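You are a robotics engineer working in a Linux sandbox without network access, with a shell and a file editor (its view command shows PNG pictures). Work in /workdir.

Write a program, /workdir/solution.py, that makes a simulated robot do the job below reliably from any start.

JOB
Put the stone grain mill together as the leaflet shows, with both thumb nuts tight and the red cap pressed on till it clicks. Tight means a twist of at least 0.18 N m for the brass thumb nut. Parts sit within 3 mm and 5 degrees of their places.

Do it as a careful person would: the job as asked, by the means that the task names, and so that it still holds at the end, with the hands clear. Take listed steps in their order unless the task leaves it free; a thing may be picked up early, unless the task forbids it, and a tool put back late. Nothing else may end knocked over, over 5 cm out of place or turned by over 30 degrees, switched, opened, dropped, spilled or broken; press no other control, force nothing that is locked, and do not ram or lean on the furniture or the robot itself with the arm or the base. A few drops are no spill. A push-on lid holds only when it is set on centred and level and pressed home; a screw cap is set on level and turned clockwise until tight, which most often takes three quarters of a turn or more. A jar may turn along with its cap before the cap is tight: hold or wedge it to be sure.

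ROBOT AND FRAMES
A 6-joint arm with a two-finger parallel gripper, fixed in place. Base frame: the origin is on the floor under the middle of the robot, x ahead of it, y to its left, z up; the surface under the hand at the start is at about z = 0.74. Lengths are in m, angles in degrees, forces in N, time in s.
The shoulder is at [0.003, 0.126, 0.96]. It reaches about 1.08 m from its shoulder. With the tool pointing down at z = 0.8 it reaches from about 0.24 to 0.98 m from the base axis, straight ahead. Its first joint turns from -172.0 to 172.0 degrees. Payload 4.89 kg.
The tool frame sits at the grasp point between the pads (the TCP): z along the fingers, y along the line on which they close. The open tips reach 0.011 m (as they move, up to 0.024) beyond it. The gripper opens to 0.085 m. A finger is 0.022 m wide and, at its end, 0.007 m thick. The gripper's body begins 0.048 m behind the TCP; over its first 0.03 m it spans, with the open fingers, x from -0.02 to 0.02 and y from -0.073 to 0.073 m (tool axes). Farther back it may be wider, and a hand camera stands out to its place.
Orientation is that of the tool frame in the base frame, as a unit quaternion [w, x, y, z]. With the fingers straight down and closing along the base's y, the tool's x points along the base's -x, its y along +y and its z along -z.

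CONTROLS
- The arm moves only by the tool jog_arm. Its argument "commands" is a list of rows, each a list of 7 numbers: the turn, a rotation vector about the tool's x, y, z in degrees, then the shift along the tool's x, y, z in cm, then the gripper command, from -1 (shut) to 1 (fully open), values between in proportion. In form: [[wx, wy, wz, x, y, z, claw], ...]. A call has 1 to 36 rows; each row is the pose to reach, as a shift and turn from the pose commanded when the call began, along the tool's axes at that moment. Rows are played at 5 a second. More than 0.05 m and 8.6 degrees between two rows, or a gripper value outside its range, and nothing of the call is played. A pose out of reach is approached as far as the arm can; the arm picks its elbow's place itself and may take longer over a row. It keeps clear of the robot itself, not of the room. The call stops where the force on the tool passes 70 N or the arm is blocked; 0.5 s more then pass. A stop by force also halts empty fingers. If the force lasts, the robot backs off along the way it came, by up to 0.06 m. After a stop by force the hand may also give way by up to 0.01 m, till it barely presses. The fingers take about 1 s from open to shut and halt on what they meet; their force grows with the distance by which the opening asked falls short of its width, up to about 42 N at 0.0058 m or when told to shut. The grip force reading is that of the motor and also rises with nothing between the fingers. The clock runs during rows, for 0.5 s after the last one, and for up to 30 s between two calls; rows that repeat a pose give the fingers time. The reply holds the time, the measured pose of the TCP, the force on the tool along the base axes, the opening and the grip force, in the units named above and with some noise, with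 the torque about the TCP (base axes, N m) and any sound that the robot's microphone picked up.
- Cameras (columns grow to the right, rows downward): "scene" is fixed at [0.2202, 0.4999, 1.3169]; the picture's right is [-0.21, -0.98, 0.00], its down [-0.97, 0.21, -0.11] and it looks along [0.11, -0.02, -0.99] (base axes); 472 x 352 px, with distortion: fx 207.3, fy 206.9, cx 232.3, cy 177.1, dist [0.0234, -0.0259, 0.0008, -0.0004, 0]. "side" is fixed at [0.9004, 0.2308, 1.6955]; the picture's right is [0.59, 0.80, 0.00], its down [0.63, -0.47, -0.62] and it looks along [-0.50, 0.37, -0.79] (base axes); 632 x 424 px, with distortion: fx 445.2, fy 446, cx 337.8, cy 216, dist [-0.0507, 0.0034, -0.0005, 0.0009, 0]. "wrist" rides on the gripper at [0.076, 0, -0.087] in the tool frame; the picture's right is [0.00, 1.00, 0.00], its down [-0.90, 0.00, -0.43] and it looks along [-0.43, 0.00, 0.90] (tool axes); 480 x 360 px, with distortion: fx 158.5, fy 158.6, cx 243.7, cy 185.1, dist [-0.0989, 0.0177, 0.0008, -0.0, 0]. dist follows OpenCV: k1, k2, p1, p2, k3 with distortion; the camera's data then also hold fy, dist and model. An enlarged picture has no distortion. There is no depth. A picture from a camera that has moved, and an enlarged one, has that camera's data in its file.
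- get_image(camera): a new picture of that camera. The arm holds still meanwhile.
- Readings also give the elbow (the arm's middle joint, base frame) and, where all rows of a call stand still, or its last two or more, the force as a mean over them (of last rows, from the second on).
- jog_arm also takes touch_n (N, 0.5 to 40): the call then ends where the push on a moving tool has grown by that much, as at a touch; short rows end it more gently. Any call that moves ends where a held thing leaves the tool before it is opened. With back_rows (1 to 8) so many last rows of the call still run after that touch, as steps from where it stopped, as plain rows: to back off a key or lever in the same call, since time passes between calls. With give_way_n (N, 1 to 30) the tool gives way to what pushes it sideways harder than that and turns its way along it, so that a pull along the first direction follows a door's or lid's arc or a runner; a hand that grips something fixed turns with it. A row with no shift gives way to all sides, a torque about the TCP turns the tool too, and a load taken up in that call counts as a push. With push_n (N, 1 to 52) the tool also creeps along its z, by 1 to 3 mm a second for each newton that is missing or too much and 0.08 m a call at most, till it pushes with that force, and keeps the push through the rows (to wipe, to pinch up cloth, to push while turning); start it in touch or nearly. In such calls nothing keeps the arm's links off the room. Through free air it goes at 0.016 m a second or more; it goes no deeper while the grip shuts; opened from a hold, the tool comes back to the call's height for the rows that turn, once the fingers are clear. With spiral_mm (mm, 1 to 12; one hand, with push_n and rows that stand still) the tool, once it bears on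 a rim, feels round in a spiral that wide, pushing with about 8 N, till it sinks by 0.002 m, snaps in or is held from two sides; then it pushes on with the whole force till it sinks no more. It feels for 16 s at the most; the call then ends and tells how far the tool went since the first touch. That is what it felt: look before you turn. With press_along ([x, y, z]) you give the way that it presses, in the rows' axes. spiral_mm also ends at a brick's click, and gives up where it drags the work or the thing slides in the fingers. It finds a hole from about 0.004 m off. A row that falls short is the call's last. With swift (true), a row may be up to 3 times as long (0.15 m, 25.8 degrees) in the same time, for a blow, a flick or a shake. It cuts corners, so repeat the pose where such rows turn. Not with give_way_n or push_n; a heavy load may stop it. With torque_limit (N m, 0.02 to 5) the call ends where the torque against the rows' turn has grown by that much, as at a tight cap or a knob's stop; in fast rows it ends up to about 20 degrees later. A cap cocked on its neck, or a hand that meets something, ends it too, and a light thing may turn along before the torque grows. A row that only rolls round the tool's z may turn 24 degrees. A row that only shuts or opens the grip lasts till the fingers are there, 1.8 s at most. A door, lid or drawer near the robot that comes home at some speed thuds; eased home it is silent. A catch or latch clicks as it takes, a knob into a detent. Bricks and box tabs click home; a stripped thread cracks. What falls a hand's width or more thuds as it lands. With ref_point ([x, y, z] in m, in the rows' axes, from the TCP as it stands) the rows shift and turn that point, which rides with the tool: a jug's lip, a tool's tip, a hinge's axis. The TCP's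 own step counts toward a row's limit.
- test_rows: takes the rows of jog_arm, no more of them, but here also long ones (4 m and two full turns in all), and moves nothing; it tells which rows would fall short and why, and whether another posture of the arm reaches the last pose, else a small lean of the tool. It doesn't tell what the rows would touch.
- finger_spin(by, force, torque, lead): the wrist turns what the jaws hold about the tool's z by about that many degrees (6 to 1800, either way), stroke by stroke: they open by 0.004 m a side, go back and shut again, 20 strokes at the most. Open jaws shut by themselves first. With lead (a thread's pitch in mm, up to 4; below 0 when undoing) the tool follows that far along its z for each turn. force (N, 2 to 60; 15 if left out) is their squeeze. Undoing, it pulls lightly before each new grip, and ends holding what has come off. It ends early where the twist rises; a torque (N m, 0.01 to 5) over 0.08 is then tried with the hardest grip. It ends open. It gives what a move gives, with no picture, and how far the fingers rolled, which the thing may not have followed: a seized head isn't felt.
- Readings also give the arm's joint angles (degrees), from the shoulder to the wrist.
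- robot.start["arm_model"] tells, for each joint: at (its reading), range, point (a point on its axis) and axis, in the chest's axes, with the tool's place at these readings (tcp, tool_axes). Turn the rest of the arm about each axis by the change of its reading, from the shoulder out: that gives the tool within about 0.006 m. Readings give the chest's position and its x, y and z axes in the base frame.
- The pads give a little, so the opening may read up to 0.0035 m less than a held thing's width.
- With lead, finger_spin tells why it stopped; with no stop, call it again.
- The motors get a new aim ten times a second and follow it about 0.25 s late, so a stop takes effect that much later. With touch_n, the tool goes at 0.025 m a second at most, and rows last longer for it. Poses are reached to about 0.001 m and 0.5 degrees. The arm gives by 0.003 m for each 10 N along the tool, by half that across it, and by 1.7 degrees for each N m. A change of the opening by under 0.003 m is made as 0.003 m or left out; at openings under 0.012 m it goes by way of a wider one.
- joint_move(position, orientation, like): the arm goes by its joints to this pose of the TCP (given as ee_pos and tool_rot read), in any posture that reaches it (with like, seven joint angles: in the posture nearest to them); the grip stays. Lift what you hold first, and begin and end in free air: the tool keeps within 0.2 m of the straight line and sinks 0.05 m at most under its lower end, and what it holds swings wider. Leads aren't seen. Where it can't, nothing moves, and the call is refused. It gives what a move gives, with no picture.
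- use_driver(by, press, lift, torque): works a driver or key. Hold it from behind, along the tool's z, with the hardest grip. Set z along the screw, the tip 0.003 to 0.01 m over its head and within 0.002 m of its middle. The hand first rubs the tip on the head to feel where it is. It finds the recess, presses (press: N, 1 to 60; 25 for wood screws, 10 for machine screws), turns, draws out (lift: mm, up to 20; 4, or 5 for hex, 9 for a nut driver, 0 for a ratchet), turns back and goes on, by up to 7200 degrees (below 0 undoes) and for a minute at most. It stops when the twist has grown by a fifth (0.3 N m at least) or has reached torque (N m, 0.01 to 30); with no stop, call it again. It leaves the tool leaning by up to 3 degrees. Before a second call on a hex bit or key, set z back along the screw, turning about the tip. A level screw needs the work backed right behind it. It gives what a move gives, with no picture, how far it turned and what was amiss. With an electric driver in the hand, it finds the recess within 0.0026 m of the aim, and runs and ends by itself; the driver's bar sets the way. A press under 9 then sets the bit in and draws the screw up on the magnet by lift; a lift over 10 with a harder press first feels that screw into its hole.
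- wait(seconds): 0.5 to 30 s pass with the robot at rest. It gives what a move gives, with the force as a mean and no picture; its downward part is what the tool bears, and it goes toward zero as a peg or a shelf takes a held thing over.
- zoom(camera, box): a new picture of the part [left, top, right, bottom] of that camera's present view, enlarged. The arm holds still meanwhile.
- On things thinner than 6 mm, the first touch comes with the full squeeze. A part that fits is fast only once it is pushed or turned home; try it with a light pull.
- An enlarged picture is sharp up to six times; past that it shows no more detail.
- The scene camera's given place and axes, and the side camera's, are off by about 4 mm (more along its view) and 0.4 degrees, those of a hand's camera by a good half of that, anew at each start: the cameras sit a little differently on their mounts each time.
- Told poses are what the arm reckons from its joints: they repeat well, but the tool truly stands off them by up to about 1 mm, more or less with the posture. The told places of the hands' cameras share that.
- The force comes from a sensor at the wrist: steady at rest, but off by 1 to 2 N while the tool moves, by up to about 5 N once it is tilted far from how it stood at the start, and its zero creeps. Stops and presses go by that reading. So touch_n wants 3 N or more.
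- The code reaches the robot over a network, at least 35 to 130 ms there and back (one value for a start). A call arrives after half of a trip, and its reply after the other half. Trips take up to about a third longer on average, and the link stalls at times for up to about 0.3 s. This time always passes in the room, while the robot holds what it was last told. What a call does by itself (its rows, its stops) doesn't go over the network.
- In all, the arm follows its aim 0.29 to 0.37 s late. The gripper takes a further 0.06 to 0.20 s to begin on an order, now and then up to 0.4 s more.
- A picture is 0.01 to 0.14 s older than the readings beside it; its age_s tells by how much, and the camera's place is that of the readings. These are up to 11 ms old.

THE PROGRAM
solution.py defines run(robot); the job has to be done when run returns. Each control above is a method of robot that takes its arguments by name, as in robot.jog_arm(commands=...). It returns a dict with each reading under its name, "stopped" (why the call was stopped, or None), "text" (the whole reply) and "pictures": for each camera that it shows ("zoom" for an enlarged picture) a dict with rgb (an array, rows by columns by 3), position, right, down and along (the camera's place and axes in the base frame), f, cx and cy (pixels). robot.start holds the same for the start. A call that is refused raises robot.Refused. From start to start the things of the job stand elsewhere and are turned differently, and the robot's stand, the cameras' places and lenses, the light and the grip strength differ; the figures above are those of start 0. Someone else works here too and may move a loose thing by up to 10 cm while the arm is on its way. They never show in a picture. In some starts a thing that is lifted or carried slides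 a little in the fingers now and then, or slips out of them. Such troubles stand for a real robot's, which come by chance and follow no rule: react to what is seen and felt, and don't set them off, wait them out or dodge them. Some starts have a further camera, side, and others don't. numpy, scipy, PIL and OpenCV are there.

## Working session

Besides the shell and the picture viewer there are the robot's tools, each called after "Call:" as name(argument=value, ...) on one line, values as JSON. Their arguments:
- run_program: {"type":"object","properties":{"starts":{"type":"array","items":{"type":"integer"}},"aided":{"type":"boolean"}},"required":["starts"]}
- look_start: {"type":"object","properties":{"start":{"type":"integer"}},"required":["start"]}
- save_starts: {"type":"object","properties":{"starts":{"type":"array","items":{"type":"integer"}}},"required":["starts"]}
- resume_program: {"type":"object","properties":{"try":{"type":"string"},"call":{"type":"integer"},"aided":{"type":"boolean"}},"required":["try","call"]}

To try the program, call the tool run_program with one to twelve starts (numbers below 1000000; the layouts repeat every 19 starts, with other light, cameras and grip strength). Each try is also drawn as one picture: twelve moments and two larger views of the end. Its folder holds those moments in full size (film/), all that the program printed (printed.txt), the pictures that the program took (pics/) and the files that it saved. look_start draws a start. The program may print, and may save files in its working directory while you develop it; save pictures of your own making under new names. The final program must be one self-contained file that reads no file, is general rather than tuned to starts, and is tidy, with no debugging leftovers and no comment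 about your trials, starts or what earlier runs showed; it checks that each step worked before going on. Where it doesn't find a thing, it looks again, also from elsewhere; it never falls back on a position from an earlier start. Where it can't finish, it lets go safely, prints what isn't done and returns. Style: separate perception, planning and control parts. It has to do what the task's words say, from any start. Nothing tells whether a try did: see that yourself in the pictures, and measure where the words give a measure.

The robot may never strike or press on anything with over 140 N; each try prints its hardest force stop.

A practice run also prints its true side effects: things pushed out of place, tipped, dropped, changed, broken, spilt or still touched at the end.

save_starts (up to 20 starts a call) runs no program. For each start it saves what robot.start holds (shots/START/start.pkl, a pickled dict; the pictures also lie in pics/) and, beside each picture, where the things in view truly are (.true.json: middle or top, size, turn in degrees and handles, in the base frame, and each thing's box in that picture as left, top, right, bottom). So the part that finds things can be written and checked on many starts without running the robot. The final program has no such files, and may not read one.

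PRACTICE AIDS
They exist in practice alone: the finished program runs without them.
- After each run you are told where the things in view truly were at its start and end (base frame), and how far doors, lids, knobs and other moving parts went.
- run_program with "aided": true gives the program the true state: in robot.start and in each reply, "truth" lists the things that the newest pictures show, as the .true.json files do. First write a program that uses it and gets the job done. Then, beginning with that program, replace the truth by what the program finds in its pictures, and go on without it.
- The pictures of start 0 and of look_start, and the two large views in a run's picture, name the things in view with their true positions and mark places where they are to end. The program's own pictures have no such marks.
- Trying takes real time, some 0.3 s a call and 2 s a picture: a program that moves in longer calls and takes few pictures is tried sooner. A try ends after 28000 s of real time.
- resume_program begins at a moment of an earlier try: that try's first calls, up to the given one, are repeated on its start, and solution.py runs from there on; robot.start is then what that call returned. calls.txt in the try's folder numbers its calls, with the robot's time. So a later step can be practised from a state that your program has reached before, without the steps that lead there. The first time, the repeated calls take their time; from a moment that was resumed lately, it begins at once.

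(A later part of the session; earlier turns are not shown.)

View /workdir/m1.png

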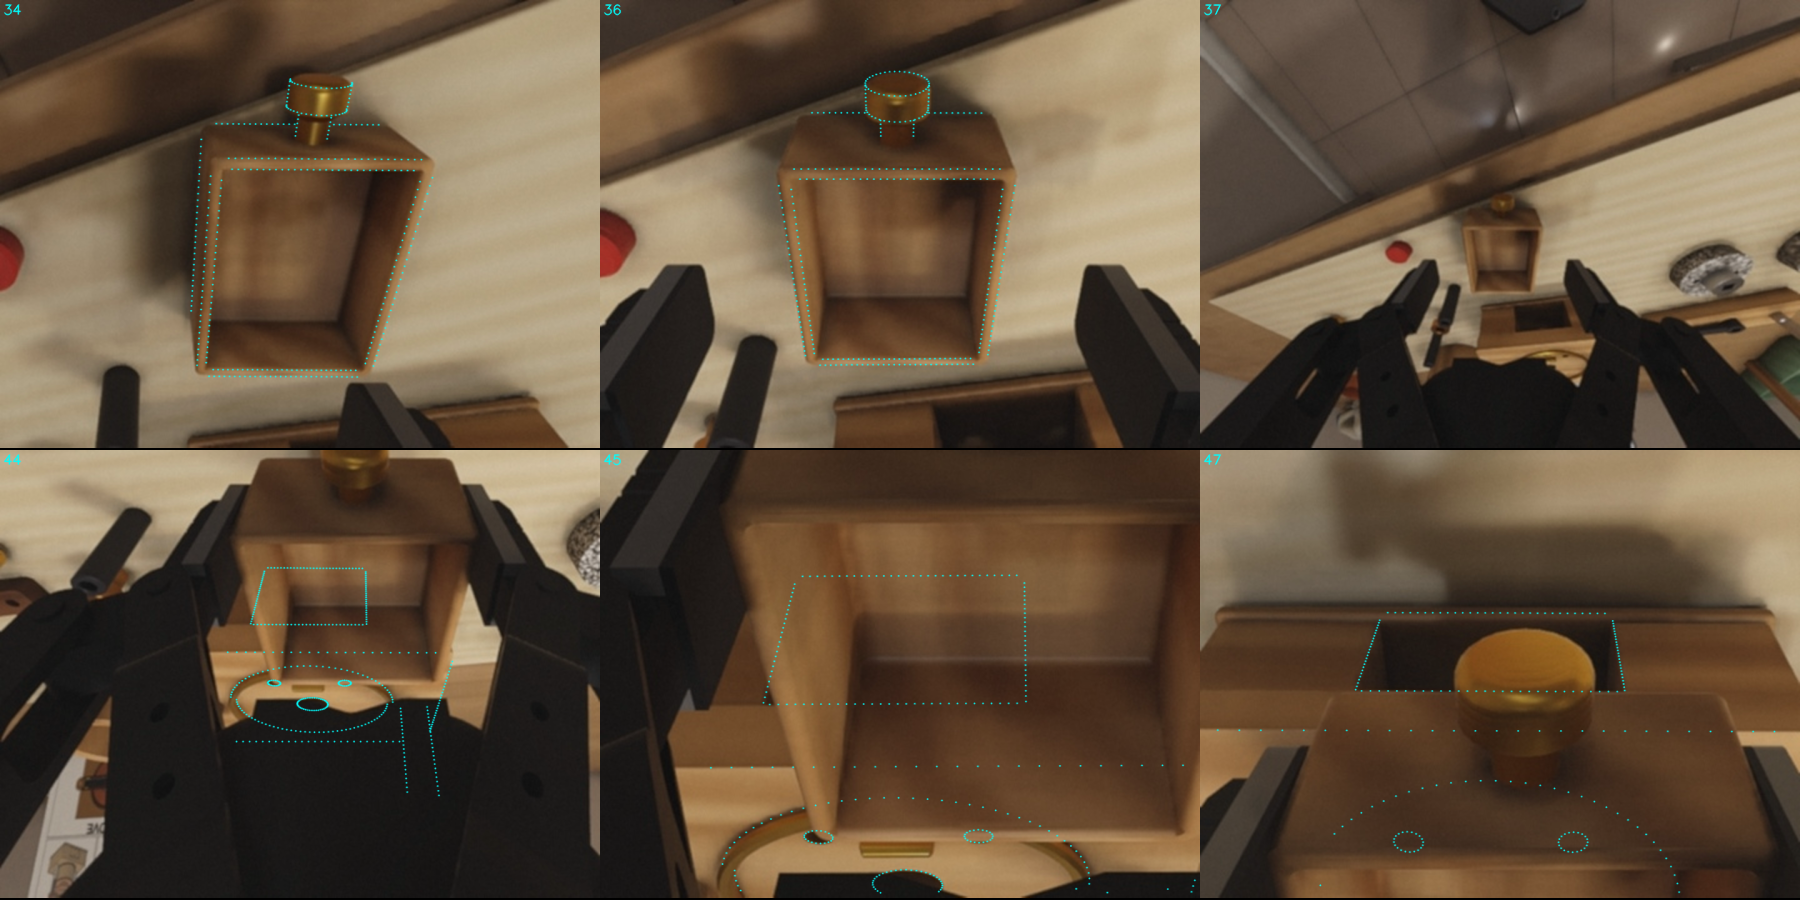

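```bash
cd /workdir && wc -l src/*.py dev/*.py && cat src/0_head.py src/a_geometry.py src/b_shapes.py
```

```text
    10 src/0_head.py
   197 src/a_geometry.py
   187 src/b_shapes.py
   216 src/c_vision.py
   158 src/d_search.py
   191 src/e_scene.py
   106 src/f_kinematics.py
   311 src/g_planner.py
    72 src/h_arm.py
   152 src/i_worker.py
   119 src/j_job.py
    35 dev/alib.py
    31 dev/base.py
    12 dev/dbg.py
    47 dev/dims.py
    39 dev/fit0.py
    56 dev/kin.py
    16 dev/lib.py
    74 dev/log.py
    15 dev/mosaic.py
    47 dev/old_b_models.py
     7 dev/scenes.py
    12 dev/sheet.py
    14 dev/surveys.py
    18 dev/t_board.py
    13 dev/t_board2.py
    15 dev/t_cal.py
    40 dev/t_dims1.py
    33 dev/t_dims2.py
    19 dev/t_find.py
    16 dev/t_hand.py
     7 dev/t_kin.py
    15 dev/t_l.py
    12 dev/t_leaf.py
     6 dev/t_nan.py
    19 dev/t_ortho.py
    22 dev/t_paint.py
    11 dev/t_plan.py
    18 dev/t_plan2.py
    12 dev/t_plan3.py
    10 dev/t_plan4.py
    23 dev/t_scene.py
     8 dev/t_show.py
    13 dev/t_show2.py
     8 dev/truths.py
    25 dev/x1.py
    38 dev/x2.py
    72 dev/x3.py
    24 dev/x4.py
    40 dev/x5.py
  2661 total
"""Puts the stone grain mill together, step by step as its leaflet shows."""
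from collections import namedtuple
from functools import cached_property, lru_cache

import cv2
import numpy as np
from numpy.linalg import inv, norm
from scipy.ndimage import gaussian_filter1d
from scipy.spatial.transform import Rotation

# ======================================================================================
# Geometry: poses and simple solids
# ======================================================================================

MM = 1e-3
DEGREE = np.pi / 180
UP = np.array([0.0, 0.0, 1.0])
SAME = np.eye(4)


def shift(x=0.0, y=0.0, z=0.0):
    pose = np.eye(4)
    pose[:3, 3] = x, y, z
    return pose


def nudge(step):
    """The pose given by three shifts (m) and a rotation vector (rad)."""
    pose = shift(*step[:3])
    pose[:3, :3] = cv2.Rodrigues(np.array(step[3:], float))[0]
    return pose


def turn(axis, degrees):
    return nudge(np.eye(6)[3 + "xyz".index(axis)] * degrees * DEGREE)


def about(point, change):
    """A change of pose, made about the given point instead of the origin."""
    return shift(*point) @ change @ shift(*np.negative(point))


def step_between(first, second):
    """Shift (m) and rotation vector (rad) that lead from one pose to another, in the axes of the first."""
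    change = inv(first) @ second
    return np.r_[change[:3, 3], Rotation.from_matrix(change[:3, :3]).as_rotvec()]


def straight(first, last, gap, degrees=7.0):
    """Poses on the straight way from one pose to another, without the first."""
    step = step_between(first, last)
    count = int(max(norm(step[:3]) / gap, norm(step[3:]) / (degrees * DEGREE))) + 1
    return [first @ nudge(step * (index + 1) / count) for index in range(count)]


def carry(pose, points):
    """Points, given in the frame of a pose (or of a stack of poses), in the frame outside it."""
    offset = pose[:3, 3] if pose.ndim == 2 else pose[:, None, :3, 3]
    return points @ np.swapaxes(pose[..., :3, :3], -1, -2) + offset


def unit(vectors):
    return vectors / np.maximum(norm(vectors, axis=-1, keepdims=True), 1e-12)


def heading(pose):
    return np.arctan2(pose[1, 0], pose[0, 0]) / DEGREE


def angle_between(first, second):
    return np.arccos(np.clip(unit(first) @ unit(second), -1, 1)) / DEGREE


def spaced(first, last, gap):
    """Evenly spread values from first to last, no further apart than the gap."""
    return np.linspace(first, last, int(np.ceil(norm(np.subtract(last, first)) / gap - 1e-9)) + 1)


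def grid(*axes):
    return np.stack(np.meshgrid(*axes), -1).reshape(-1, len(axes))


def within_slab(starts, rays, low, high):
    """From where to where (0 to 1) each ray lies between two bounds."""
    rays = np.where(np.abs(rays) < 1e-9, 1e-9, rays)
    first, second = (low - starts) / rays, (high - starts) / rays
    return np.maximum(np.minimum(first, second), 0), np.minimum(np.maximum(first, second), 1)


class Block:
    """A box, given by its spans along x, y and z in mm."""

    def __init__(self, x, y, z, at=SAME, paint=None):
        spans = np.array([x, y, z], float) * MM
        self.at, self.paint = at @ shift(*spans.mean(axis=1)), paint
        self.back = inv(self.at)
        self.half = np.ptp(spans, axis=1) / 2

    def distance(self, points):
        over = np.abs(carry(self.back, points)) - self.half
        return norm(np.maximum(over, 0), axis=-1) + np.minimum(over.max(axis=-1), 0)

    def crosses(self, starts, ends, slack):
        """Which segments go deeper into the box than the slack."""
        starts, ends = carry(self.back, starts), carry(self.back, ends)
        enter, leave = within_slab(starts, ends - starts, slack - self.half, self.half - slack)
        return enter.max(axis=1) < leave.min(axis=1)

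    def skin(self, gap):
        points = grid(*[spaced(-half, half, gap) for half in self.half])
        return carry(self.at, points[(np.abs(points) > self.half - 1e-9).any(axis=1)])


class Round:
    """A rod, tube or funnel along z, in mm; a radius is one value or a pair for the lower and upper end."""

    def __init__(self, z, outer, inner=0.0, at=SAME, paint=None):
        self.z = np.array(z, float) * MM
        self.outer = np.broadcast_to(outer, 2) * MM
        self.inner = np.broadcast_to(inner, 2) * MM
        self.at, self.back, self.paint = at, inv(at), paint
        self.flare = np.diff(self.outer)[0] / np.diff(self.z)[0]

    def distance(self, points):
        local = carry(self.back, points)
        radius, height = np.hypot(local[..., 0], local[..., 1]), local[..., 2]
        across = radius - np.interp(height, self.z, self.outer)
        if self.inner.any():
            across = np.maximum(across, np.interp(height, self.z, self.inner) - radius)
        across /= np.hypot(1, self.flare)
        along = np.maximum(self.z[0] - height, height - self.z[1])
        return np.hypot(np.maximum(across, 0), np.maximum(along, 0)) + np.minimum(np.maximum(across, along), 0)

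    def crosses(self, starts, ends, slack):
        """Which segments go deeper into the wall than the slack."""
        starts = carry(self.back, starts)
        rays = carry(self.back, ends) - starts
        enter, leave = within_slab(starts[:, 2], rays[:, 2], self.z[0] + slack, self.z[1] - slack)

        def beyond(share, radii):
            x, y, z = (starts + share[:, None] * rays).T
            return np.hypot(x, y) - np.interp(z, self.z, radii)

        speed = np.hypot(rays[:, 0], rays[:, 1]) + 1e-9
        nearest = -np.sum(starts[:, :2] * rays[:, :2], axis=1) / speed ** 2
        slope = np.clip(self.flare * rays[:, 2] / speed, -0.999999, 0.999999)
        deepest = nearest + beyond(nearest, (0, 0)) * slope / np.sqrt(1 - slope ** 2) / speed
        hits = (enter < leave) & (beyond(np.clip(deepest, enter, leave), self.outer) < -slack)
        if self.inner.any():
            hits &= np.maximum(beyond(enter, self.inner), beyond(leave, self.inner)) > slack
        return hits

    def skin(self, gap):
        corners = np.c_[np.r_[self.inner[0], self.outer, self.inner[::-1]], self.z[[0, 0, 1, 1, 0]]]
        sides = zip(corners, corners[1:] if self.inner.any() else corners[1:4])
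        rings = []
        for radius, height in np.vstack([spaced(first, last, gap)[:-1] for first, last in sides]):
            angles = spaced(0, 2 * np.pi, min(gap / (radius + 1e-9), np.pi / 4))[:-1]
            rings.append(np.c_[radius * np.cos(angles), radius * np.sin(angles), np.full(len(angles), height)])
        return carry(self.at, np.vstack(rings))


def strut(first, last, width, thick):
    """A block between two points (mm) that lie in the y-z plane or, with the same y, in the x-z plane."""
    along = np.subtract(last, first, dtype=float)
    across = np.array([1.0, 0, 0] if along[1] else [0, 1.0, 0])
    at = shift(*np.multiply(first, MM))
    at[:3, :3] = np.c_[across, np.cross(unit(along), across), unit(along)]
    return Block((-width / 2, width / 2), (-thick / 2, thick / 2), (0, norm(along)), at)


class Body:
    """Solids that move as one."""

    def __init__(self, solids):
        self.solids = solids
        corners = np.vstack([solid.skin(1.0) for solid in solids])
        self.low, self.high = corners.min(axis=0), corners.max(axis=0)
        self.middle = (self.low + self.high) / 2
        self.radius = norm(corners - self.middle, axis=1).max()

    @lru_cache(maxsize=200)
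    def skin(self, gap):
        points = np.vstack([solid.skin(gap) for solid in self.solids])
        return points[self.distance(points) > -0.5 * MM]

    def distance(self, points, matters=0.03):
        """Distance to the body, negative inside; beyond `matters` only a lower bound."""
        over = np.maximum(np.abs(points - self.middle) - (self.high - self.middle), 0)
        result = np.sqrt(np.einsum("...i,...i", over, over))
        near = result < matters
        if near.any():
            close = points[near]
            result[near] = np.min([solid.distance(close) for solid in self.solids], axis=0)
        return result

    def hides(self, points, eye):
        """Which of the points the body hides from the eye."""
        rays = unit(eye - points)
        near = norm(np.cross(self.middle - points, rays), axis=1) < self.radius
        hidden = np.zeros(len(points), bool)
        if near.any():
            starts, ends = points[near] + 1.2 * MM * rays[near], eye - 25 * MM * rays[near]
            hidden[near] = np.any([solid.crosses(starts, ends, 0.2 * MM) for solid in self.solids], axis=0)
        return hidden


# ======================================================================================
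# Shapes, in mm: the hand, the workplace, and the mill's parts as they stand when fitted
# ======================================================================================

OPEN = 85 * MM
PAD_HALF_WIDTH = 11 * MM
CAMERA_IN_HAND = np.array([76, 0, -87]) * MM
LENS = shift(*CAMERA_IN_HAND) @ turn("y", -25.5)


def tip_reach(width):
    """How far the fingertips reach beyond the TCP at an opening; they swing on links."""
    return np.sqrt((57.5 * MM) ** 2 - (width / 2 - 5.7 * MM) ** 2) - 33 * MM


@lru_cache(maxsize=60)
def _hand(width):
    gap, tip = width / 2, tip_reach(width * MM) / MM
    solids = []
    for side in (1, -1):
        joint, knuckle = (0, side * (gap + 25.5), tip - 51), (0, side * (55 + width / 7.5), -66)
        solids += [Block((-11, 11), (side * gap, side * (gap + 7.5)), (tip - 37.5, tip)),
                   strut((0, side * (gap + 8), tip - 33), joint, 27, 13),
                   strut((0, side * (gap + 7.5), tip - 40), (0, side * 13, -80), 39, 12),
                   strut(joint, knuckle, 27, 14), strut(knuckle, (0, side * 30, -84), 27, 16)]
    return Body(solids + [Block((-20, 20), (-40, 40), (-100, -63)), Round((-100, -78), (38, 26)),
                          Round((-200, -100), 40), Block((-46, -20), (-15, 15), (-125, -80)),
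                          strut((37, 0, -122), (72, 0, -104), 14, 12), Block((-13, 13), (-13, 13), (-26, -1), LENS)])


def hand_body(width):
    """The gripper and its camera in the tool frame, at an opening."""
    return _hand(int(np.clip(round(width / MM), 0, 85)))


def circle(radius, z, x=0.0, y=0.0, arc=(0, 360), at=SAME):
    """Points and tangents along a round edge."""
    count = int(np.clip((arc[1] - arc[0]) * DEGREE * radius / 1.5, 20, 90))
    angles = np.linspace(*arc, count, endpoint=False) * DEGREE
    cos, sin, zero = np.cos(angles), np.sin(angles), np.zeros(count)
    points = carry(at, np.c_[x + radius * cos, y + radius * sin, z + zero] * MM)
    return points, np.c_[-sin, cos, zero] @ at[:3, :3].T


def line(first, last, at=SAME):
    """Points and tangents along a straight edge."""
    first, last = carry(at, np.array([first, last]) * MM)
    count = int(np.clip(norm(last - first) / (1.5 * MM), 6, 30))
    shares = (np.arange(count)[:, None] + 1) / (count + 1)
    return first + shares * (last - first), np.tile(unit(last - first), (count, 1))


def rectangle(x, y, z, corner=0.0, at=SAME):
    """The four straight edges of a rectangle, short of its rounded corners."""
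    return ([line((x[0] + corner, side, z), (x[1] - corner, side, z), at) for side in y] +
            [line((side, y[0] + corner, z), (side, y[1] - corner, z), at) for side in x])


def square(half, z):
    return rectangle((-half, half), (-half, half), z)


def lying(height, roll=90):
    """The rest of a part that lies on its side, its origin that high above the ground."""
    return shift(z=height * MM) @ turn("x", roll)


class Model:
    """A shape: its solids, the edges that show in pictures, and the round solids whose flanks show.

    It looks the same after a turn by `period` degrees about its z (0: after any turn).
    `rests` are the poses in which it may stand or lie on level ground.
    """

    def __init__(self, name, solids, edges, flanks=(), period=360, rests=(SAME,)):
        self.name, self.body, self.edges = name, Body(solids), edges
        self.flanks, self.period, self.rests = [solids[index] for index in flanks], period, rests
        self.height = self.body.high[2]

    @cached_property
    def dabs(self):
        """(paint, points) pairs that cover the painted solids."""
        return [(solid.paint, solid.skin(self.body.radius / 9)) for solid in self.body.solids if solid.paint]

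    def edges_from(self, eye):
        """All edge points and tangents as they lie for an eye at the given place."""
        edges = list(self.edges)
        for solid in self.flanks:
            x, y, z = carry(solid.back, eye)
            cosine = (solid.outer[0] + solid.flare * (z - solid.z[0])) / (np.hypot(x, y) + 1e-9)
            for side in (-1, 1) if abs(cosine) < 0.7 else ():
                angle = np.arctan2(y, x) + side * np.arccos(cosine)
                ends = np.c_[solid.outer * np.cos(angle), solid.outer * np.sin(angle), solid.z]
                edges.append(line(*ends / MM, solid.at))
        return np.vstack([edge[0] for edge in edges]), np.vstack([edge[1] for edge in edges])

    def turned(self, pose, step=10):
        """All poses in which the shape lies just as in the given one."""
        return [pose @ turn("z", angle) for angle in range(0, 360, self.period or step)]


TABLE_HEIGHT = 0.74
POSTS = (68, -68)
PLATE, SHOULDER, POST_TOP = 61, 121, 198
KNOB_AXIS = shift(z=18.5 * MM) @ turn("x", 90)
CRANK_KNOB = shift(89 * MM)
SHEET = turn("x", 60)

BOARD = Model("board", [Block((-419, 419), (-169, 169), (-12, -2), paint="board")],
              rectangle((-419, 419), (-169, 169), 0), period=180)
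LEAFLET = Model("leaflet", [Block((-210, 210), (0, 297), (-4, 0), SHEET, "paper"), Block((-210, 210), (0, 195), (-4, 0))],
                rectangle((-210, 210), (0, 297), 0, at=SHEET))
# The table top, and the space beside and behind the board that is left to other things.
TABLE = Model("table", [Block((-900, 900), (-200, 460), (-60, -13)), Block((-900, 900), (450, 500), (0, 900)),
                        Block((-900, -500), (-200, 460), (-11, 110)), Block((520, 900), (-200, 460), (-11, 70)),
                        Block((-900, -280), (240, 460), (-11, 110))], [])
CORRIDOR = Model("way of the flour catcher", [Block((-65, 65), (-200, -70), (0, 100))], [])
HOLDER = Model("holder", [Block((-27, 163), (-28, 28), (0, 20), paint="beech")],
               [*rectangle((-27, 163), (-28, 28), 20, 3), circle(7.8, 20), circle(12, 20, 56.2)])
STAND = Model(
    "stand",
    [*[Round(z, radius, at=shift(x * MM)) for x in POSTS
       for z, radius in (((PLATE, SHOULDER), 8.9), ((SHOULDER, POST_TOP - 1), 4))],
     Block((-85, 85), (-70, 70), (45.2, PLATE), paint="beech"), Block((-85, 85), (-70, 70), (0, 5.6)),
     Block((-83, -35.1), (-68.2, 68.2), (0, 46)), Block((35.1, 83), (-68.2, 68.2), (0, 46)),
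     Block((-36, 36), (19, 68.2), (0, 46)), Round((PLATE, PLATE + 3.5), 53.9, 50.3),
     Block((-10, 10), (30.5, 36), (PLATE, PLATE + 4)), Block((-10, 10), (-36, -30.5), (PLATE, PLATE + 4))],
    [*rectangle((-85, 85), (-70, 70), PLATE, 6), circle(10.3, PLATE), circle(53.9, PLATE), circle(50.3, PLATE),
     circle(3.9, PLATE, 22, -31.55), circle(3.9, PLATE, -22, -31.55),
     *[circle(radius, z, x) for x in POSTS for radius, z in ((8.9, SHOULDER), (3, POST_TOP))],
     *[line((x, -68.2, 5.6), (x, -68.2, 45.2)) for x in (35.1, -35.1)],
     *[line((-35, -70, z), (35, -70, z)) for z in (5.6, 45.2)]],
    flanks=range(4))
DRAWER = Model(
    "flour catcher",
    [Round((53.6, 62), 9.2, at=KNOB_AXIS, paint="brass"), Round((43, 53.6), 5, at=KNOB_AXIS),
     Block((-33.7, 33.7), (-43.2, 43.2), (0, 3), paint="beech"),
     *[Block((side * 30.3, side * 33.7), (-43.2, 43.2), (0, 36)) for side in (1, -1)],
     *[Block((-33.7, 33.7), (side * 39.8, side * 43.2), (0, 36)) for side in (1, -1)]],
    [*rectangle((-33.7, 33.7), (-43.2, 43.2), 36, 3), *rectangle((-30.3, 30.3), (-39.8, 39.8), 36, 1),
     *rectangle((-33.7, 33.7), (-43.2, 43.2), 0, 3), circle(9.2, 53.6, at=KNOB_AXIS), circle(9.2, 61.4, at=KNOB_AXIS)],
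    flanks=(0, 1))
BUSH = Model("bronze bush", [Round((14, 26), 14, 7.3, paint="bronze"), Round((0, 14), 9.8, paint="bronze")],
             [circle(14, 25.5), circle(8.3, 26), circle(14, 14)], flanks=(0, 1), period=0)
BED = Model(
    "bed stone",
    [Round((0, 20), 29.8, 14.6, paint="stone"), *[Round((0, 20), 5.8, at=turn("z", angle) @ shift(30 * MM))
                                                  for side in (0, 180) for angle in range(side - 48, side + 49, 12)]],
    [circle(14.6, 20), *[edge for z in (0, 20) for side in (1, -1) for edge in
                         (circle(35.8, z, arc=(side * 90 + 36, side * 90 + 144)),
                          line((-19, side * 29.8, z), (19, side * 29.8, z)))]],
    period=180)
SPINDLE = Model(
    "spindle", [Round((159, 167), 3.5), Round((0, 22), 7), Block((-4.9, 4.9), (-4.9, 4.9), (22, 159), paint="mirror")],
    [circle(3.5, 166.7), circle(7, 21), *square(4.8, 159),
     *[line((x, y, z), (x, y, z + 66)) for x in (4.8, -4.8) for y in (4.8, -4.8) for z in (26, 92)]],
    flanks=(0,), period=90)
RING = Model("white ring", [Round((0, 9), 12.4, 7.5, paint="white")],
             [circle(12.4, 8.7), circle(7.6, 9), circle(12.4, 0.3)], flanks=(0,), period=0)
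RUNNER = Model("runner stone", [Round((0, 18), 35.8, 5.2, paint="stone"), Round((18, 32), 14.6, 5.2, paint="steel")],
               [circle(35.8, 18), circle(35.8, 0), circle(14.6, 32), *square(5.2, 32),
                circle(3.8, 18, 19.4), circle(3.8, 18, -19.4)], flanks=(0, 1), period=180)
CASING = Model("casing", [Round((0, 58), 49, 40.5, paint="beech")],
               [circle(49, 56), circle(40.5, 56.5), circle(49, 0)], flanks=(0,), period=0)
HOPPER = Model("hopper", [Round((38, 52), 50, 48, paint="copper"), Round((8, 38), (22, 50), (20, 48), paint="copper"),
                          Round((5, 8), 48.4, 20), Round((0, 5), 40, 38)],
               [circle(50, 52), circle(50, 38), circle(48.4, 8), circle(20, 8)], flanks=(0,), period=0)
SLEEVE = Model("sleeve", [Round((0, 50), 8.9, 4.6, paint="black")],
               [circle(8.9, 49.5), circle(4.6, 50), circle(8.9, 0.5)], flanks=(0,), period=0)
BRIDGE = Model("bridge bar", [Block((-83, 83), (-14, 14), (0, 12), paint="walnut")],
               [*rectangle((-83, 83), (-14, 14), 11.5, 4), *rectangle((-83, 83), (-14, 14), 0.5, 4),
                *[circle(4.7, 12, x) for x in POSTS], circle(7.2, 12)], period=180)
NUT = Model("thumb nut", [Round((4, 15), 13.8, 4.4, paint="brass"), Round((0, 4), 10, 4.4)],
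            [circle(13.8, 14.5), circle(4.4, 15), circle(13.8, 4)], flanks=(0,), period=0)
CRANK = Model(
    "crank",
    [Round((0, 28), 11.2, 5.2, paint="black"), Round((28, 34), (7, 12.55), at=CRANK_KNOB),
     Round((34, 62), 12.55, at=CRANK_KNOB, paint="beech"), Round((62, 69.5), (12.55, 7), at=CRANK_KNOB, paint="beech"),
     Block((9, 99.7), (-6.4, 6.4), (21, 27.3), paint="black")],
    [circle(11.2, 0), circle(11.2, 27.8, arc=(40, 320)), *square(5.25, 27.8), *square(5.25, 0), circle(7, 69.4, 89),
     *[line((13, y, z), (98, y, z)) for y in (6.4, -6.4) for z in (21, 27.3)],
     *[line((99.7, -6.4, z), (99.7, 6.4, z)) for z in (21, 27.3)]],
    flanks=range(4), rests=(SAME, lying(11.1, 87.4), lying(11.1, -87.4)))
CAP = Model("red cap", [Round((0, 12.6), 11.9, paint="red"), Round((12.6, 15), (11.9, 10), paint="red")],
            [circle(11.9, 12.6), circle(10, 15), circle(11.9, 0)], flanks=(0,), period=0)
```

```bash
cd /workdir && cat src/c_vision.py src/d_search.py
```

```text
# ======================================================================================
# Perception: fitting a shape's edges to pictures
# ======================================================================================

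class Camera:
    """What all views share: the camera's true place relative to its told place, and the colour of the board."""

    SPREAD = np.array([3 * MM] * 3 + [0.3 * DEGREE] * 3)

    def __init__(self):
        self.correction = SAME
        self.board_colour = np.array([165.0, 140.0, 105.0])


def tint(colours):
    """Brightness, redness and yellowness, as logarithms."""
    return (np.log(colours + 8) @ np.array([[1 / 3, 1, 0], [1 / 3, -1, 1], [1 / 3, 0, -1]])).astype(np.float32)


def camera_pose(picture):
    pose = shift(*picture["position"])
    pose[:3, :3] = Rotation.from_matrix(np.c_[picture["right"], picture["down"], picture["along"]]).as_matrix()
    return pose


class View:
    """One undistorted picture, the place it was taken from, and the (body, pose) pairs that the arm held before it."""

    def __init__(self, picture, camera, blockers=()):
        self.told, self.camera, self.blockers = camera_pose(picture), camera, list(blockers)
        self.lens = np.array([[picture["f"], 0, picture["cx"]],
                              [0, picture.get("fy", picture["f"]), picture["cy"]], [0, 0, 1]])
        self.rgb = picture["rgb"].astype(np.float32)

    @property
    def pose(self):
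        return self.told @ self.camera.correction

    @property
    def eye(self):
        return self.pose[:3, 3]

    @cached_property
    def slopes(self):
        """The picture's structure tensor (xx, xy, yy), as contrast per pixel."""
        smooth = cv2.GaussianBlur(self.rgb, (0, 0), 0.9)
        level = cv2.GaussianBlur(self.rgb.mean(axis=2), (0, 0), 2.5)[..., None] + 25
        dx, dy = (cv2.Sobel(smooth, cv2.CV_32F, *order, scale=1 / 8) / level for order in ((1, 0), (0, 1)))
        return np.dstack([(dx * dx).sum(axis=2), (dx * dy).sum(axis=2), (dy * dy).sum(axis=2)])

    @cached_property
    def _tints(self):
        return tint(cv2.GaussianBlur(self.rgb, (0, 0), 1.2))

    def tints(self, pixels=None):
        """The tints of the picture, or of some pixels in it, relative to the board's."""
        return (self._tints if pixels is None else self.sample(pixels, self._tints)) - tint(self.camera.board_colour)

    def pixels(self, points, pose=None):
        local = carry(inv(self.pose if pose is None else pose), points) @ self.lens.T
        return local[..., :2] / np.maximum(local[..., 2:], 1e-3)

    def scale(self, point):
        """Pixels to the metre at a point."""
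        return self.lens[0, 0] / max(carry(inv(self.pose), point)[2], 0.02)

    def sample(self, pixels, image=None):
        flat = pixels.reshape(len(pixels), -1, 2).astype(np.float32)
        values = cv2.remap(self.rgb if image is None else image, flat, None, cv2.INTER_LINEAR,
                           borderMode=cv2.BORDER_REPLICATE)
        return values.reshape(*pixels.shape[:-1], -1)

    def shows(self, points, blockers=()):
        """Which points are in the picture and not hidden."""
        pixels = self.pixels(points)
        shown = ((pixels >= 3) & (pixels < np.array(self.rgb.shape[1::-1]) - 4)).all(axis=-1)
        for body, pose in [*blockers, *self.blockers]:
            if shown.any():
                back = inv(pose)
                shown[shown] = ~body.hides(carry(back, points[shown]), carry(back, self.eye))
        return shown


def edge_likeness(tensor, normal):
    """From 0 to 1: how plainly a structure tensor shows an edge with the given normal."""
    x, y = normal[..., 0], normal[..., 1]
    across = tensor[..., 0] * x * x + 2 * tensor[..., 1] * x * y + tensor[..., 2] * y * y
    contrast = np.sqrt(np.maximum(across - 3 * (tensor[..., 0] + tensor[..., 2] - across), 0))
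    return contrast / (contrast + 0.05)


class Sighting:
    """The edge points of a model that one view should show, and where it does show them."""

    def __init__(self, view, model, pose, others=()):
        points, tangents = model.edges_from(carry(inv(pose), view.eye))
        shown = view.shows(carry(pose, points), [(model.body, pose), *others])
        self.view, self.points, self.tangents = view, points[shown], tangents[shown]
        self.found = self.normals = self.weights = None
        self.scale = view.scale(carry(pose, self.points.mean(axis=0) if shown.any() else model.body.middle))

    def __len__(self):
        return len(self.points)

    def expected(self, pose):
        pixels = self.view.pixels(carry(pose, self.points))
        along = unit(self.view.pixels(carry(pose, self.points + 0.1 * MM * self.tangents)) - pixels)
        return pixels, np.c_[-along[:, 1], along[:, 0]]

    def slide(self, pose, reach):
        """Match the outline as a whole, moved about the picture by up to `reach` metres."""
        pixels, normals = self.expected(pose)
        span = reach * self.scale
        moves = grid(*[spaced(-span, span, max(1.0, span / 24))] * 2)
        some = slice(None, None, len(self) // 250 + 1)
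        tensors = self.view.sample(pixels[some, None] + moves, self.view.slopes)
        scores = edge_likeness(tensors, normals[some, None]).mean(axis=0)
        best = moves[np.argmax(scores * (1 - 0.15 * np.sum(moves ** 2, axis=1) / span ** 2))]
        self.found, self.normals, self.weights = pixels + best, normals, np.ones(len(self))

    def seek(self, pose, span):
        """Match each point with the plainest edge within about `span` pixels across it."""
        pixels, normals = self.expected(pose)
        across = np.arange(-np.ceil(span) - 4, np.ceil(span) + 4.1, 0.5)
        width = np.clip(0.5 * MM * self.scale, 1, 3)
        along = np.linspace(-width, width, 5)[:, None, None] * np.c_[normals[:, 1], -normals[:, 0]]
        lines = pixels[:, None] + across[:, None] * normals[:, None]
        profiles = np.mean([self.view.sample(lines + offset[:, None]) for offset in along], axis=0)
        contrast = norm(gaussian_filter1d(profiles, 1.6, axis=1, order=1), axis=2) * 2
        contrast /= profiles.mean(axis=(1, 2))[:, None] + 25
        peaks = (contrast >= np.roll(contrast, 1, 1)) & (contrast > np.roll(contrast, -1, 1))
        peaks &= np.abs(across) < span + 1.5
        best = np.argmax(peaks * np.sqrt(contrast) * np.exp(-0.5 * (across / span) ** 2), axis=1)
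        rows = np.arange(len(self))
        left, middle, right = (contrast[rows, np.clip(best + k, 0, len(across) - 1)] for k in (-1, 0, 1))
        offsets = across[best] + 0.25 * (right - left) / np.maximum(2 * middle - left - right, 1e-9)
        self.weights = peaks[rows, best] * middle ** 2 / (middle ** 2 + 0.04 ** 2)
        self.found, self.normals = pixels + np.where(self.weights > 0, offsets, 0)[:, None] * normals, normals

    def misses(self, pose, seen_from=None):
        return np.sum((self.view.pixels(carry(pose, self.points), seen_from) - self.found) * self.normals, axis=1)

    def common_errors(self):
        """How the misses change with errors that the whole outline shares: two small shifts and a swelling."""
        offsets = self.found - self.found.mean(axis=0)
        swelling = np.sum(offsets * self.normals, axis=1) / norm(offsets, axis=1).mean()
        return np.vstack([0.08 * self.normals.T, 0.15 * swelling]) * MM * self.scale

    def support(self, pose):
        """For each point, from 0 to 1: how well the picture bears it out."""
        pixels, normals = self.expected(pose)
        across = np.array([-1, -0.5, 0, 0.5, 1])[:, None] * max(0.7, 0.3 * MM * self.scale)
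        tensors = self.view.sample(pixels[:, None] + across * normals[:, None], self.view.slopes)
        return edge_likeness(tensors, normals[:, None]).max(axis=1)


def leeway(x, y, z, roll, pitch, yaw):
    """How far a pose may be off: three shifts in mm and three turns in degrees."""
    return np.array([x * MM, y * MM, z * MM, roll * DEGREE, pitch * DEGREE, yaw * DEGREE]) + 1e-7


def adjust(sightings, pose, belief, spread, pivot, tolerance, camera):
    """Weighted least squares for a pose, and for the camera's correction if a camera is given."""
    probes = [nudge(step) for step in np.eye(6) * 1e-5]
    spread = np.r_[spread, camera.SPREAD] if camera else spread
    for _ in range(3):
        frame = pose @ pivot
        strayed = step_between(belief @ pivot, frame)
        if camera:
            strayed = np.r_[strayed, step_between(SAME, camera.correction)]
        matrix, vector = np.diag(spread ** -2.0), -strayed / spread ** 2
        for sighting in sightings:
            misses = sighting.misses(pose)
            moved = [sighting.misses(frame @ probe @ inv(pivot)) for probe in probes]
            if camera:
                moved += [sighting.misses(pose, sighting.view.pose @ probe) for probe in probes]
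            slopes, common = (np.array(moved) - misses) / 1e-5, sighting.common_errors()
            weights = sighting.weights / (1 + (misses / tolerance) ** 2) ** 2 * min(1, 60 / len(sighting)) / 0.5 ** 2
            shared = np.linalg.solve((common * weights) @ common.T + np.eye(3), common * weights)
            gains = slopes * weights - (slopes * weights) @ common.T @ shared
            matrix += gains @ slopes.T
            vector -= gains @ misses
        step = np.linalg.solve(matrix, vector)
        pose = frame @ nudge(step[:6]) @ inv(pivot)
        if camera:
            camera.correction = camera.correction @ nudge(step[6:])
    return pose


def fit(model, pose, views, spread, reach=0.0, pivot=SAME, others=(), camera=None, belief=None):
    """The pose near the given one that best explains the views, and its support from 0 to 1.

    The pose strays from the belief (by default the given pose) by about `spread`, in the frame `pivot` of the model.
    The outline is first sought within `reach` metres. `others` are (body, pose) pairs that may hide it.
    The support is NaN where the views show too little of the model.
    """
    belief = pose if belief is None else belief

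    def sight():
        return [seen for seen in (Sighting(view, model, pose, others) for view in views) if len(seen) >= 12]

    if reach:
        sightings = sight()
        for sighting in sightings:
            sighting.slide(pose, reach)
        pose = adjust(sightings, pose, belief, spread, pivot, 50.0, camera)
    sightings = sight()
    if not sightings:
        return pose, np.nan
    for span in (4.0, 3.0, 2.0, 1.5, 1.5):
        for sighting in sightings:
            sighting.seek(pose, span)
        pose = adjust(sightings, pose, belief, spread, pivot, span, camera)
    return pose, float(np.concatenate([sighting.support(pose) for sighting in sightings]).mean())


# ======================================================================================
# Perception: searching pictures for shapes that rest on level ground
# ======================================================================================

# Middle and spread of brightness, redness and yellowness, as in View.tints.
PAINTS = {
    "beech": ((-0.2, 0.12, 0.15), (0.25, 0.055, 0.08)),
    "black": ((-0.88, -0.06, -0.17), (0.25, 0.06, 0.08)),
    "board": ((0.0, 0.0, 0.0), (0.25, 0.05, 0.06)),
    "brass": ((-0.4, 0.12, 0.49), (0.35, 0.09, 0.13)),
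    "bronze": ((-0.5, 0.2, 0.31), (0.35, 0.07, 0.11)),
    "copper": ((-0.85, 0.46, 0.1), (0.3, 0.16, 0.1)),
    "mirror": ((-0.3, 0.05, 0.0), (0.4, 0.1, 0.13)),
    "paper": ((0.05, -0.09, -0.17), (0.25, 0.05, 0.04)),
    "red": ((-0.55, 0.69, -0.08), (0.25, 0.16, 0.07)),
    "steel": ((0.0, -0.1, -0.19), (0.35, 0.06, 0.07)),
    "stone": ((-0.03, -0.09, -0.17), (0.25, 0.04, 0.045)),
    "walnut": ((-0.75, 0.19, 0.02), (0.2, 0.07, 0.08)),
    "white": ((0.28, -0.11, -0.17), (0.14, 0.04, 0.04)),
}


def paint_likeness(tints, paint):
    middle, spread = np.array(PAINTS[paint], np.float32)
    return 1 / (1 + (np.sum(((tints - middle) / spread) ** 2, axis=-1) / 6) ** 2)


def paint_support(model, pose, views, others=()):
    """From 0 to 1: how well the views show the model's paints where the pose puts them."""
    likeness = [np.zeros(1)]
    for paint, points in model.dabs:
        points = carry(pose, points)
        for view in views:
            shown = points[view.shows(points, [(model.body, pose), *others])]
            if len(shown):
                likeness.append(paint_likeness(view.tints(view.pixels(shown)), paint))
    return np.concatenate(likeness).mean()


@lru_cache(maxsize=None)
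def outline_from_above(model, rest):
    """Points and directions of the edges that show from above when a model lies in one of its rests."""
    pose = model.rests[rest]
    points, tangents = model.edges_from(carry(inv(pose), 10 * UP))
    eyes = carry(inv(pose), np.array([[1, 0, 3], [0, 1, 3], [-1, 0, 3], [0, -1, 3]]))
    tangents = tangents @ pose[:3, :3].T
    shown = (np.sum([model.body.hides(points, eye) for eye in eyes], axis=0) <= 1) & (np.abs(tangents[:, 2]) < 0.9)
    some = np.flatnonzero(shown)[::shown.sum() // 100 + 1]
    return carry(pose, points[some]), np.arctan2(tangents[some, 1], tangents[some, 0])


@lru_cache(maxsize=None)
def paints_from_above(model, rest):
    """(paint, point) pairs on the faces that show from above when a model lies in one of its rests."""
    pose, dabs = model.rests[rest], []
    up = pose[2, :3]
    for solid in model.body.solids:
        if solid.paint in PAINTS:
            points = solid.skin(max(1.5 * MM, model.body.radius / 30))
            points = points[~model.body.hides(points, 10 * up) & (solid.distance(points + MM * up) > 0.5 * MM)]
            for aside in np.vstack([pose[:2, :3], -pose[:2, :3]]) * 1.2 * MM:
                points = points[solid.crosses(points + aside + 0.01 * up, points + aside - 0.01 * up, 0)]
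            some = np.random.default_rng(0).permutation(carry(pose, points))[:20]
            dabs += [(solid.paint, point) for point in some]
    return dabs


class Evidence:
    """Maps, over one view, of edges that run in given level directions and of paints."""

    DIRECTIONS = 8

    def __init__(self, view, blur):
        self.view, self.maps, self.blur = view, {}, blur
        rows, columns = view.rgb.shape[:2]
        self.pixels = grid(np.arange(columns), np.arange(rows)).reshape(rows, columns, 2).astype(np.float32)
        coarse = self.pixels[3::6, 3::6]
        rays = np.dstack([coarse, np.ones(coarse.shape[:2])]).reshape(-1, 3) @ inv(view.lens).T
        clear = view.shows(carry(view.pose, 0.25 * rays)).reshape(coarse.shape[:2]).astype(np.float32)
        self.maps["seen"] = cv2.resize(cv2.erode(clear, np.ones((3, 3))), (columns, rows))
        self.tints = view.tints()

    def __getitem__(self, key):
        if key not in self.maps:
            likeness = paint_likeness(self.tints, key) if key in PAINTS else self._edges(key)
            self.maps[key] = likeness.astype(np.float32) * self.maps["seen"]
        return self.maps[key]

    def _edges(self, direction):
        angle = direction * np.pi / self.DIRECTIONS
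        vanishing = self.view.lens @ self.view.pose[:3, :3].T @ [np.cos(angle), np.sin(angle), 0]
        along = unit(vanishing[:2] - self.pixels * vanishing[2])
        likeness = edge_likeness(self.view.slopes, along[..., ::-1] * [-1, 1])
        return cv2.dilate(likeness.astype(np.float32), np.ones((self.blur, self.blur)))


class Mosaic:
    """The evidence of several views, laid over each other on level grids above a patch of ground."""

    def __init__(self, views, low, high, ground, cell=2 * MM):
        self.low, self.ground, self.cell, self.layers = np.array(low), ground, cell, {}
        self.size = np.ceil((np.array(high) - low) / cell).astype(int)
        blurs = [cell * view.lens[0, 0] / (view.eye[2] - ground) for view in views]
        self.evidence = [Evidence(view, 2 * max(1, round(blur / 2)) + 1) for view, blur in zip(views, blurs)]

    def _total(self, key, level):
        corner = shift(*self.low, self.ground + 2 * self.cell * level)
        total = np.zeros(self.size[::-1], np.float32)
        for evidence in self.evidence:
            onto = evidence.view.lens @ (inv(evidence.view.pose) @ corner)[:3, [0, 1, 3]] * [self.cell, self.cell, 1]
            total += cv2.warpPerspective(evidence[key], onto, tuple(self.size), flags=cv2.WARP_INVERSE_MAP | 1)
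        return total

    def _layer(self, key, height):
        level = round(height / (2 * self.cell))
        if ("seen", level) not in self.layers:
            self.layers["seen", level] = self._total("seen", level) + 0.3
        if (key, level) not in self.layers:
            self.layers[key, level] = (self._total(key, level) + 0.05) / self.layers["seen", level]
        return self.layers[key, level]

    def _mean(self, keys, points):
        """For each cell, the mean evidence at the points as they lie around it."""
        total = np.zeros(self.size[::-1], np.float32)
        for key, point in zip(keys, points):
            x, y = np.clip(np.round(point[:2] / self.cell).astype(int), 1 - self.size, self.size - 1)
            total[max(-y, 0):self.size[1] - max(y, 0), max(-x, 0):self.size[0] - max(x, 0)] += \
                self._layer(key, point[2])[max(y, 0):self.size[1] + min(y, 0), max(x, 0):self.size[0] + min(x, 0)]
        return total / len(points) if len(points) else total + 1

    def likely_poses(self, model, rest, count, yaws=None):
        """The poses in which a model in one of its rests agrees best with the evidence."""
        points, angles = outline_from_above(model, rest)
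        dabs = paints_from_above(model, rest)
        middle = points.mean(axis=0) * [1, 1, 0]
        period = model.period if np.allclose(np.abs(model.rests[rest][2, 2]), 1) else 360
        gap = min(1.8 * self.cell / norm((points - middle)[:, :2], axis=1).max() / DEGREE, 10)
        peaks = []
        for yaw in spaced(*(yaws or (0, period)), gap):
            pose = turn("z", yaw) @ shift(*-middle)
            directions = np.round((angles / np.pi + yaw / 180) * Evidence.DIRECTIONS).astype(int) % Evidence.DIRECTIONS
            scores = self._mean(directions, carry(pose, points))
            scores *= self._mean([paint for paint, _ in dabs], [carry(pose, point) for _, point in dabs]) + 0.1
            for _ in range(count):
                _, score, _, cell = cv2.minMaxLoc(scores)
                cv2.circle(scores, cell, 5, 0, -1)
                peaks.append((score, shift(*self.low + self.cell * np.array(cell), self.ground) @ pose))
        poses = []
        for _, pose in sorted(peaks, key=lambda peak: -peak[0]):
            placed = carry(pose, points)
            twins = [other @ turn("z", angle) for other in poses for angle in range(0, 360, period or 360)]
            if all(norm(placed - carry(twin, points), axis=1).mean() > 6 * self.cell for twin in twins):
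                poses.append(pose)
                if len(poses) == count:
                    break
        return [pose @ model.rests[rest] for pose in poses]
```

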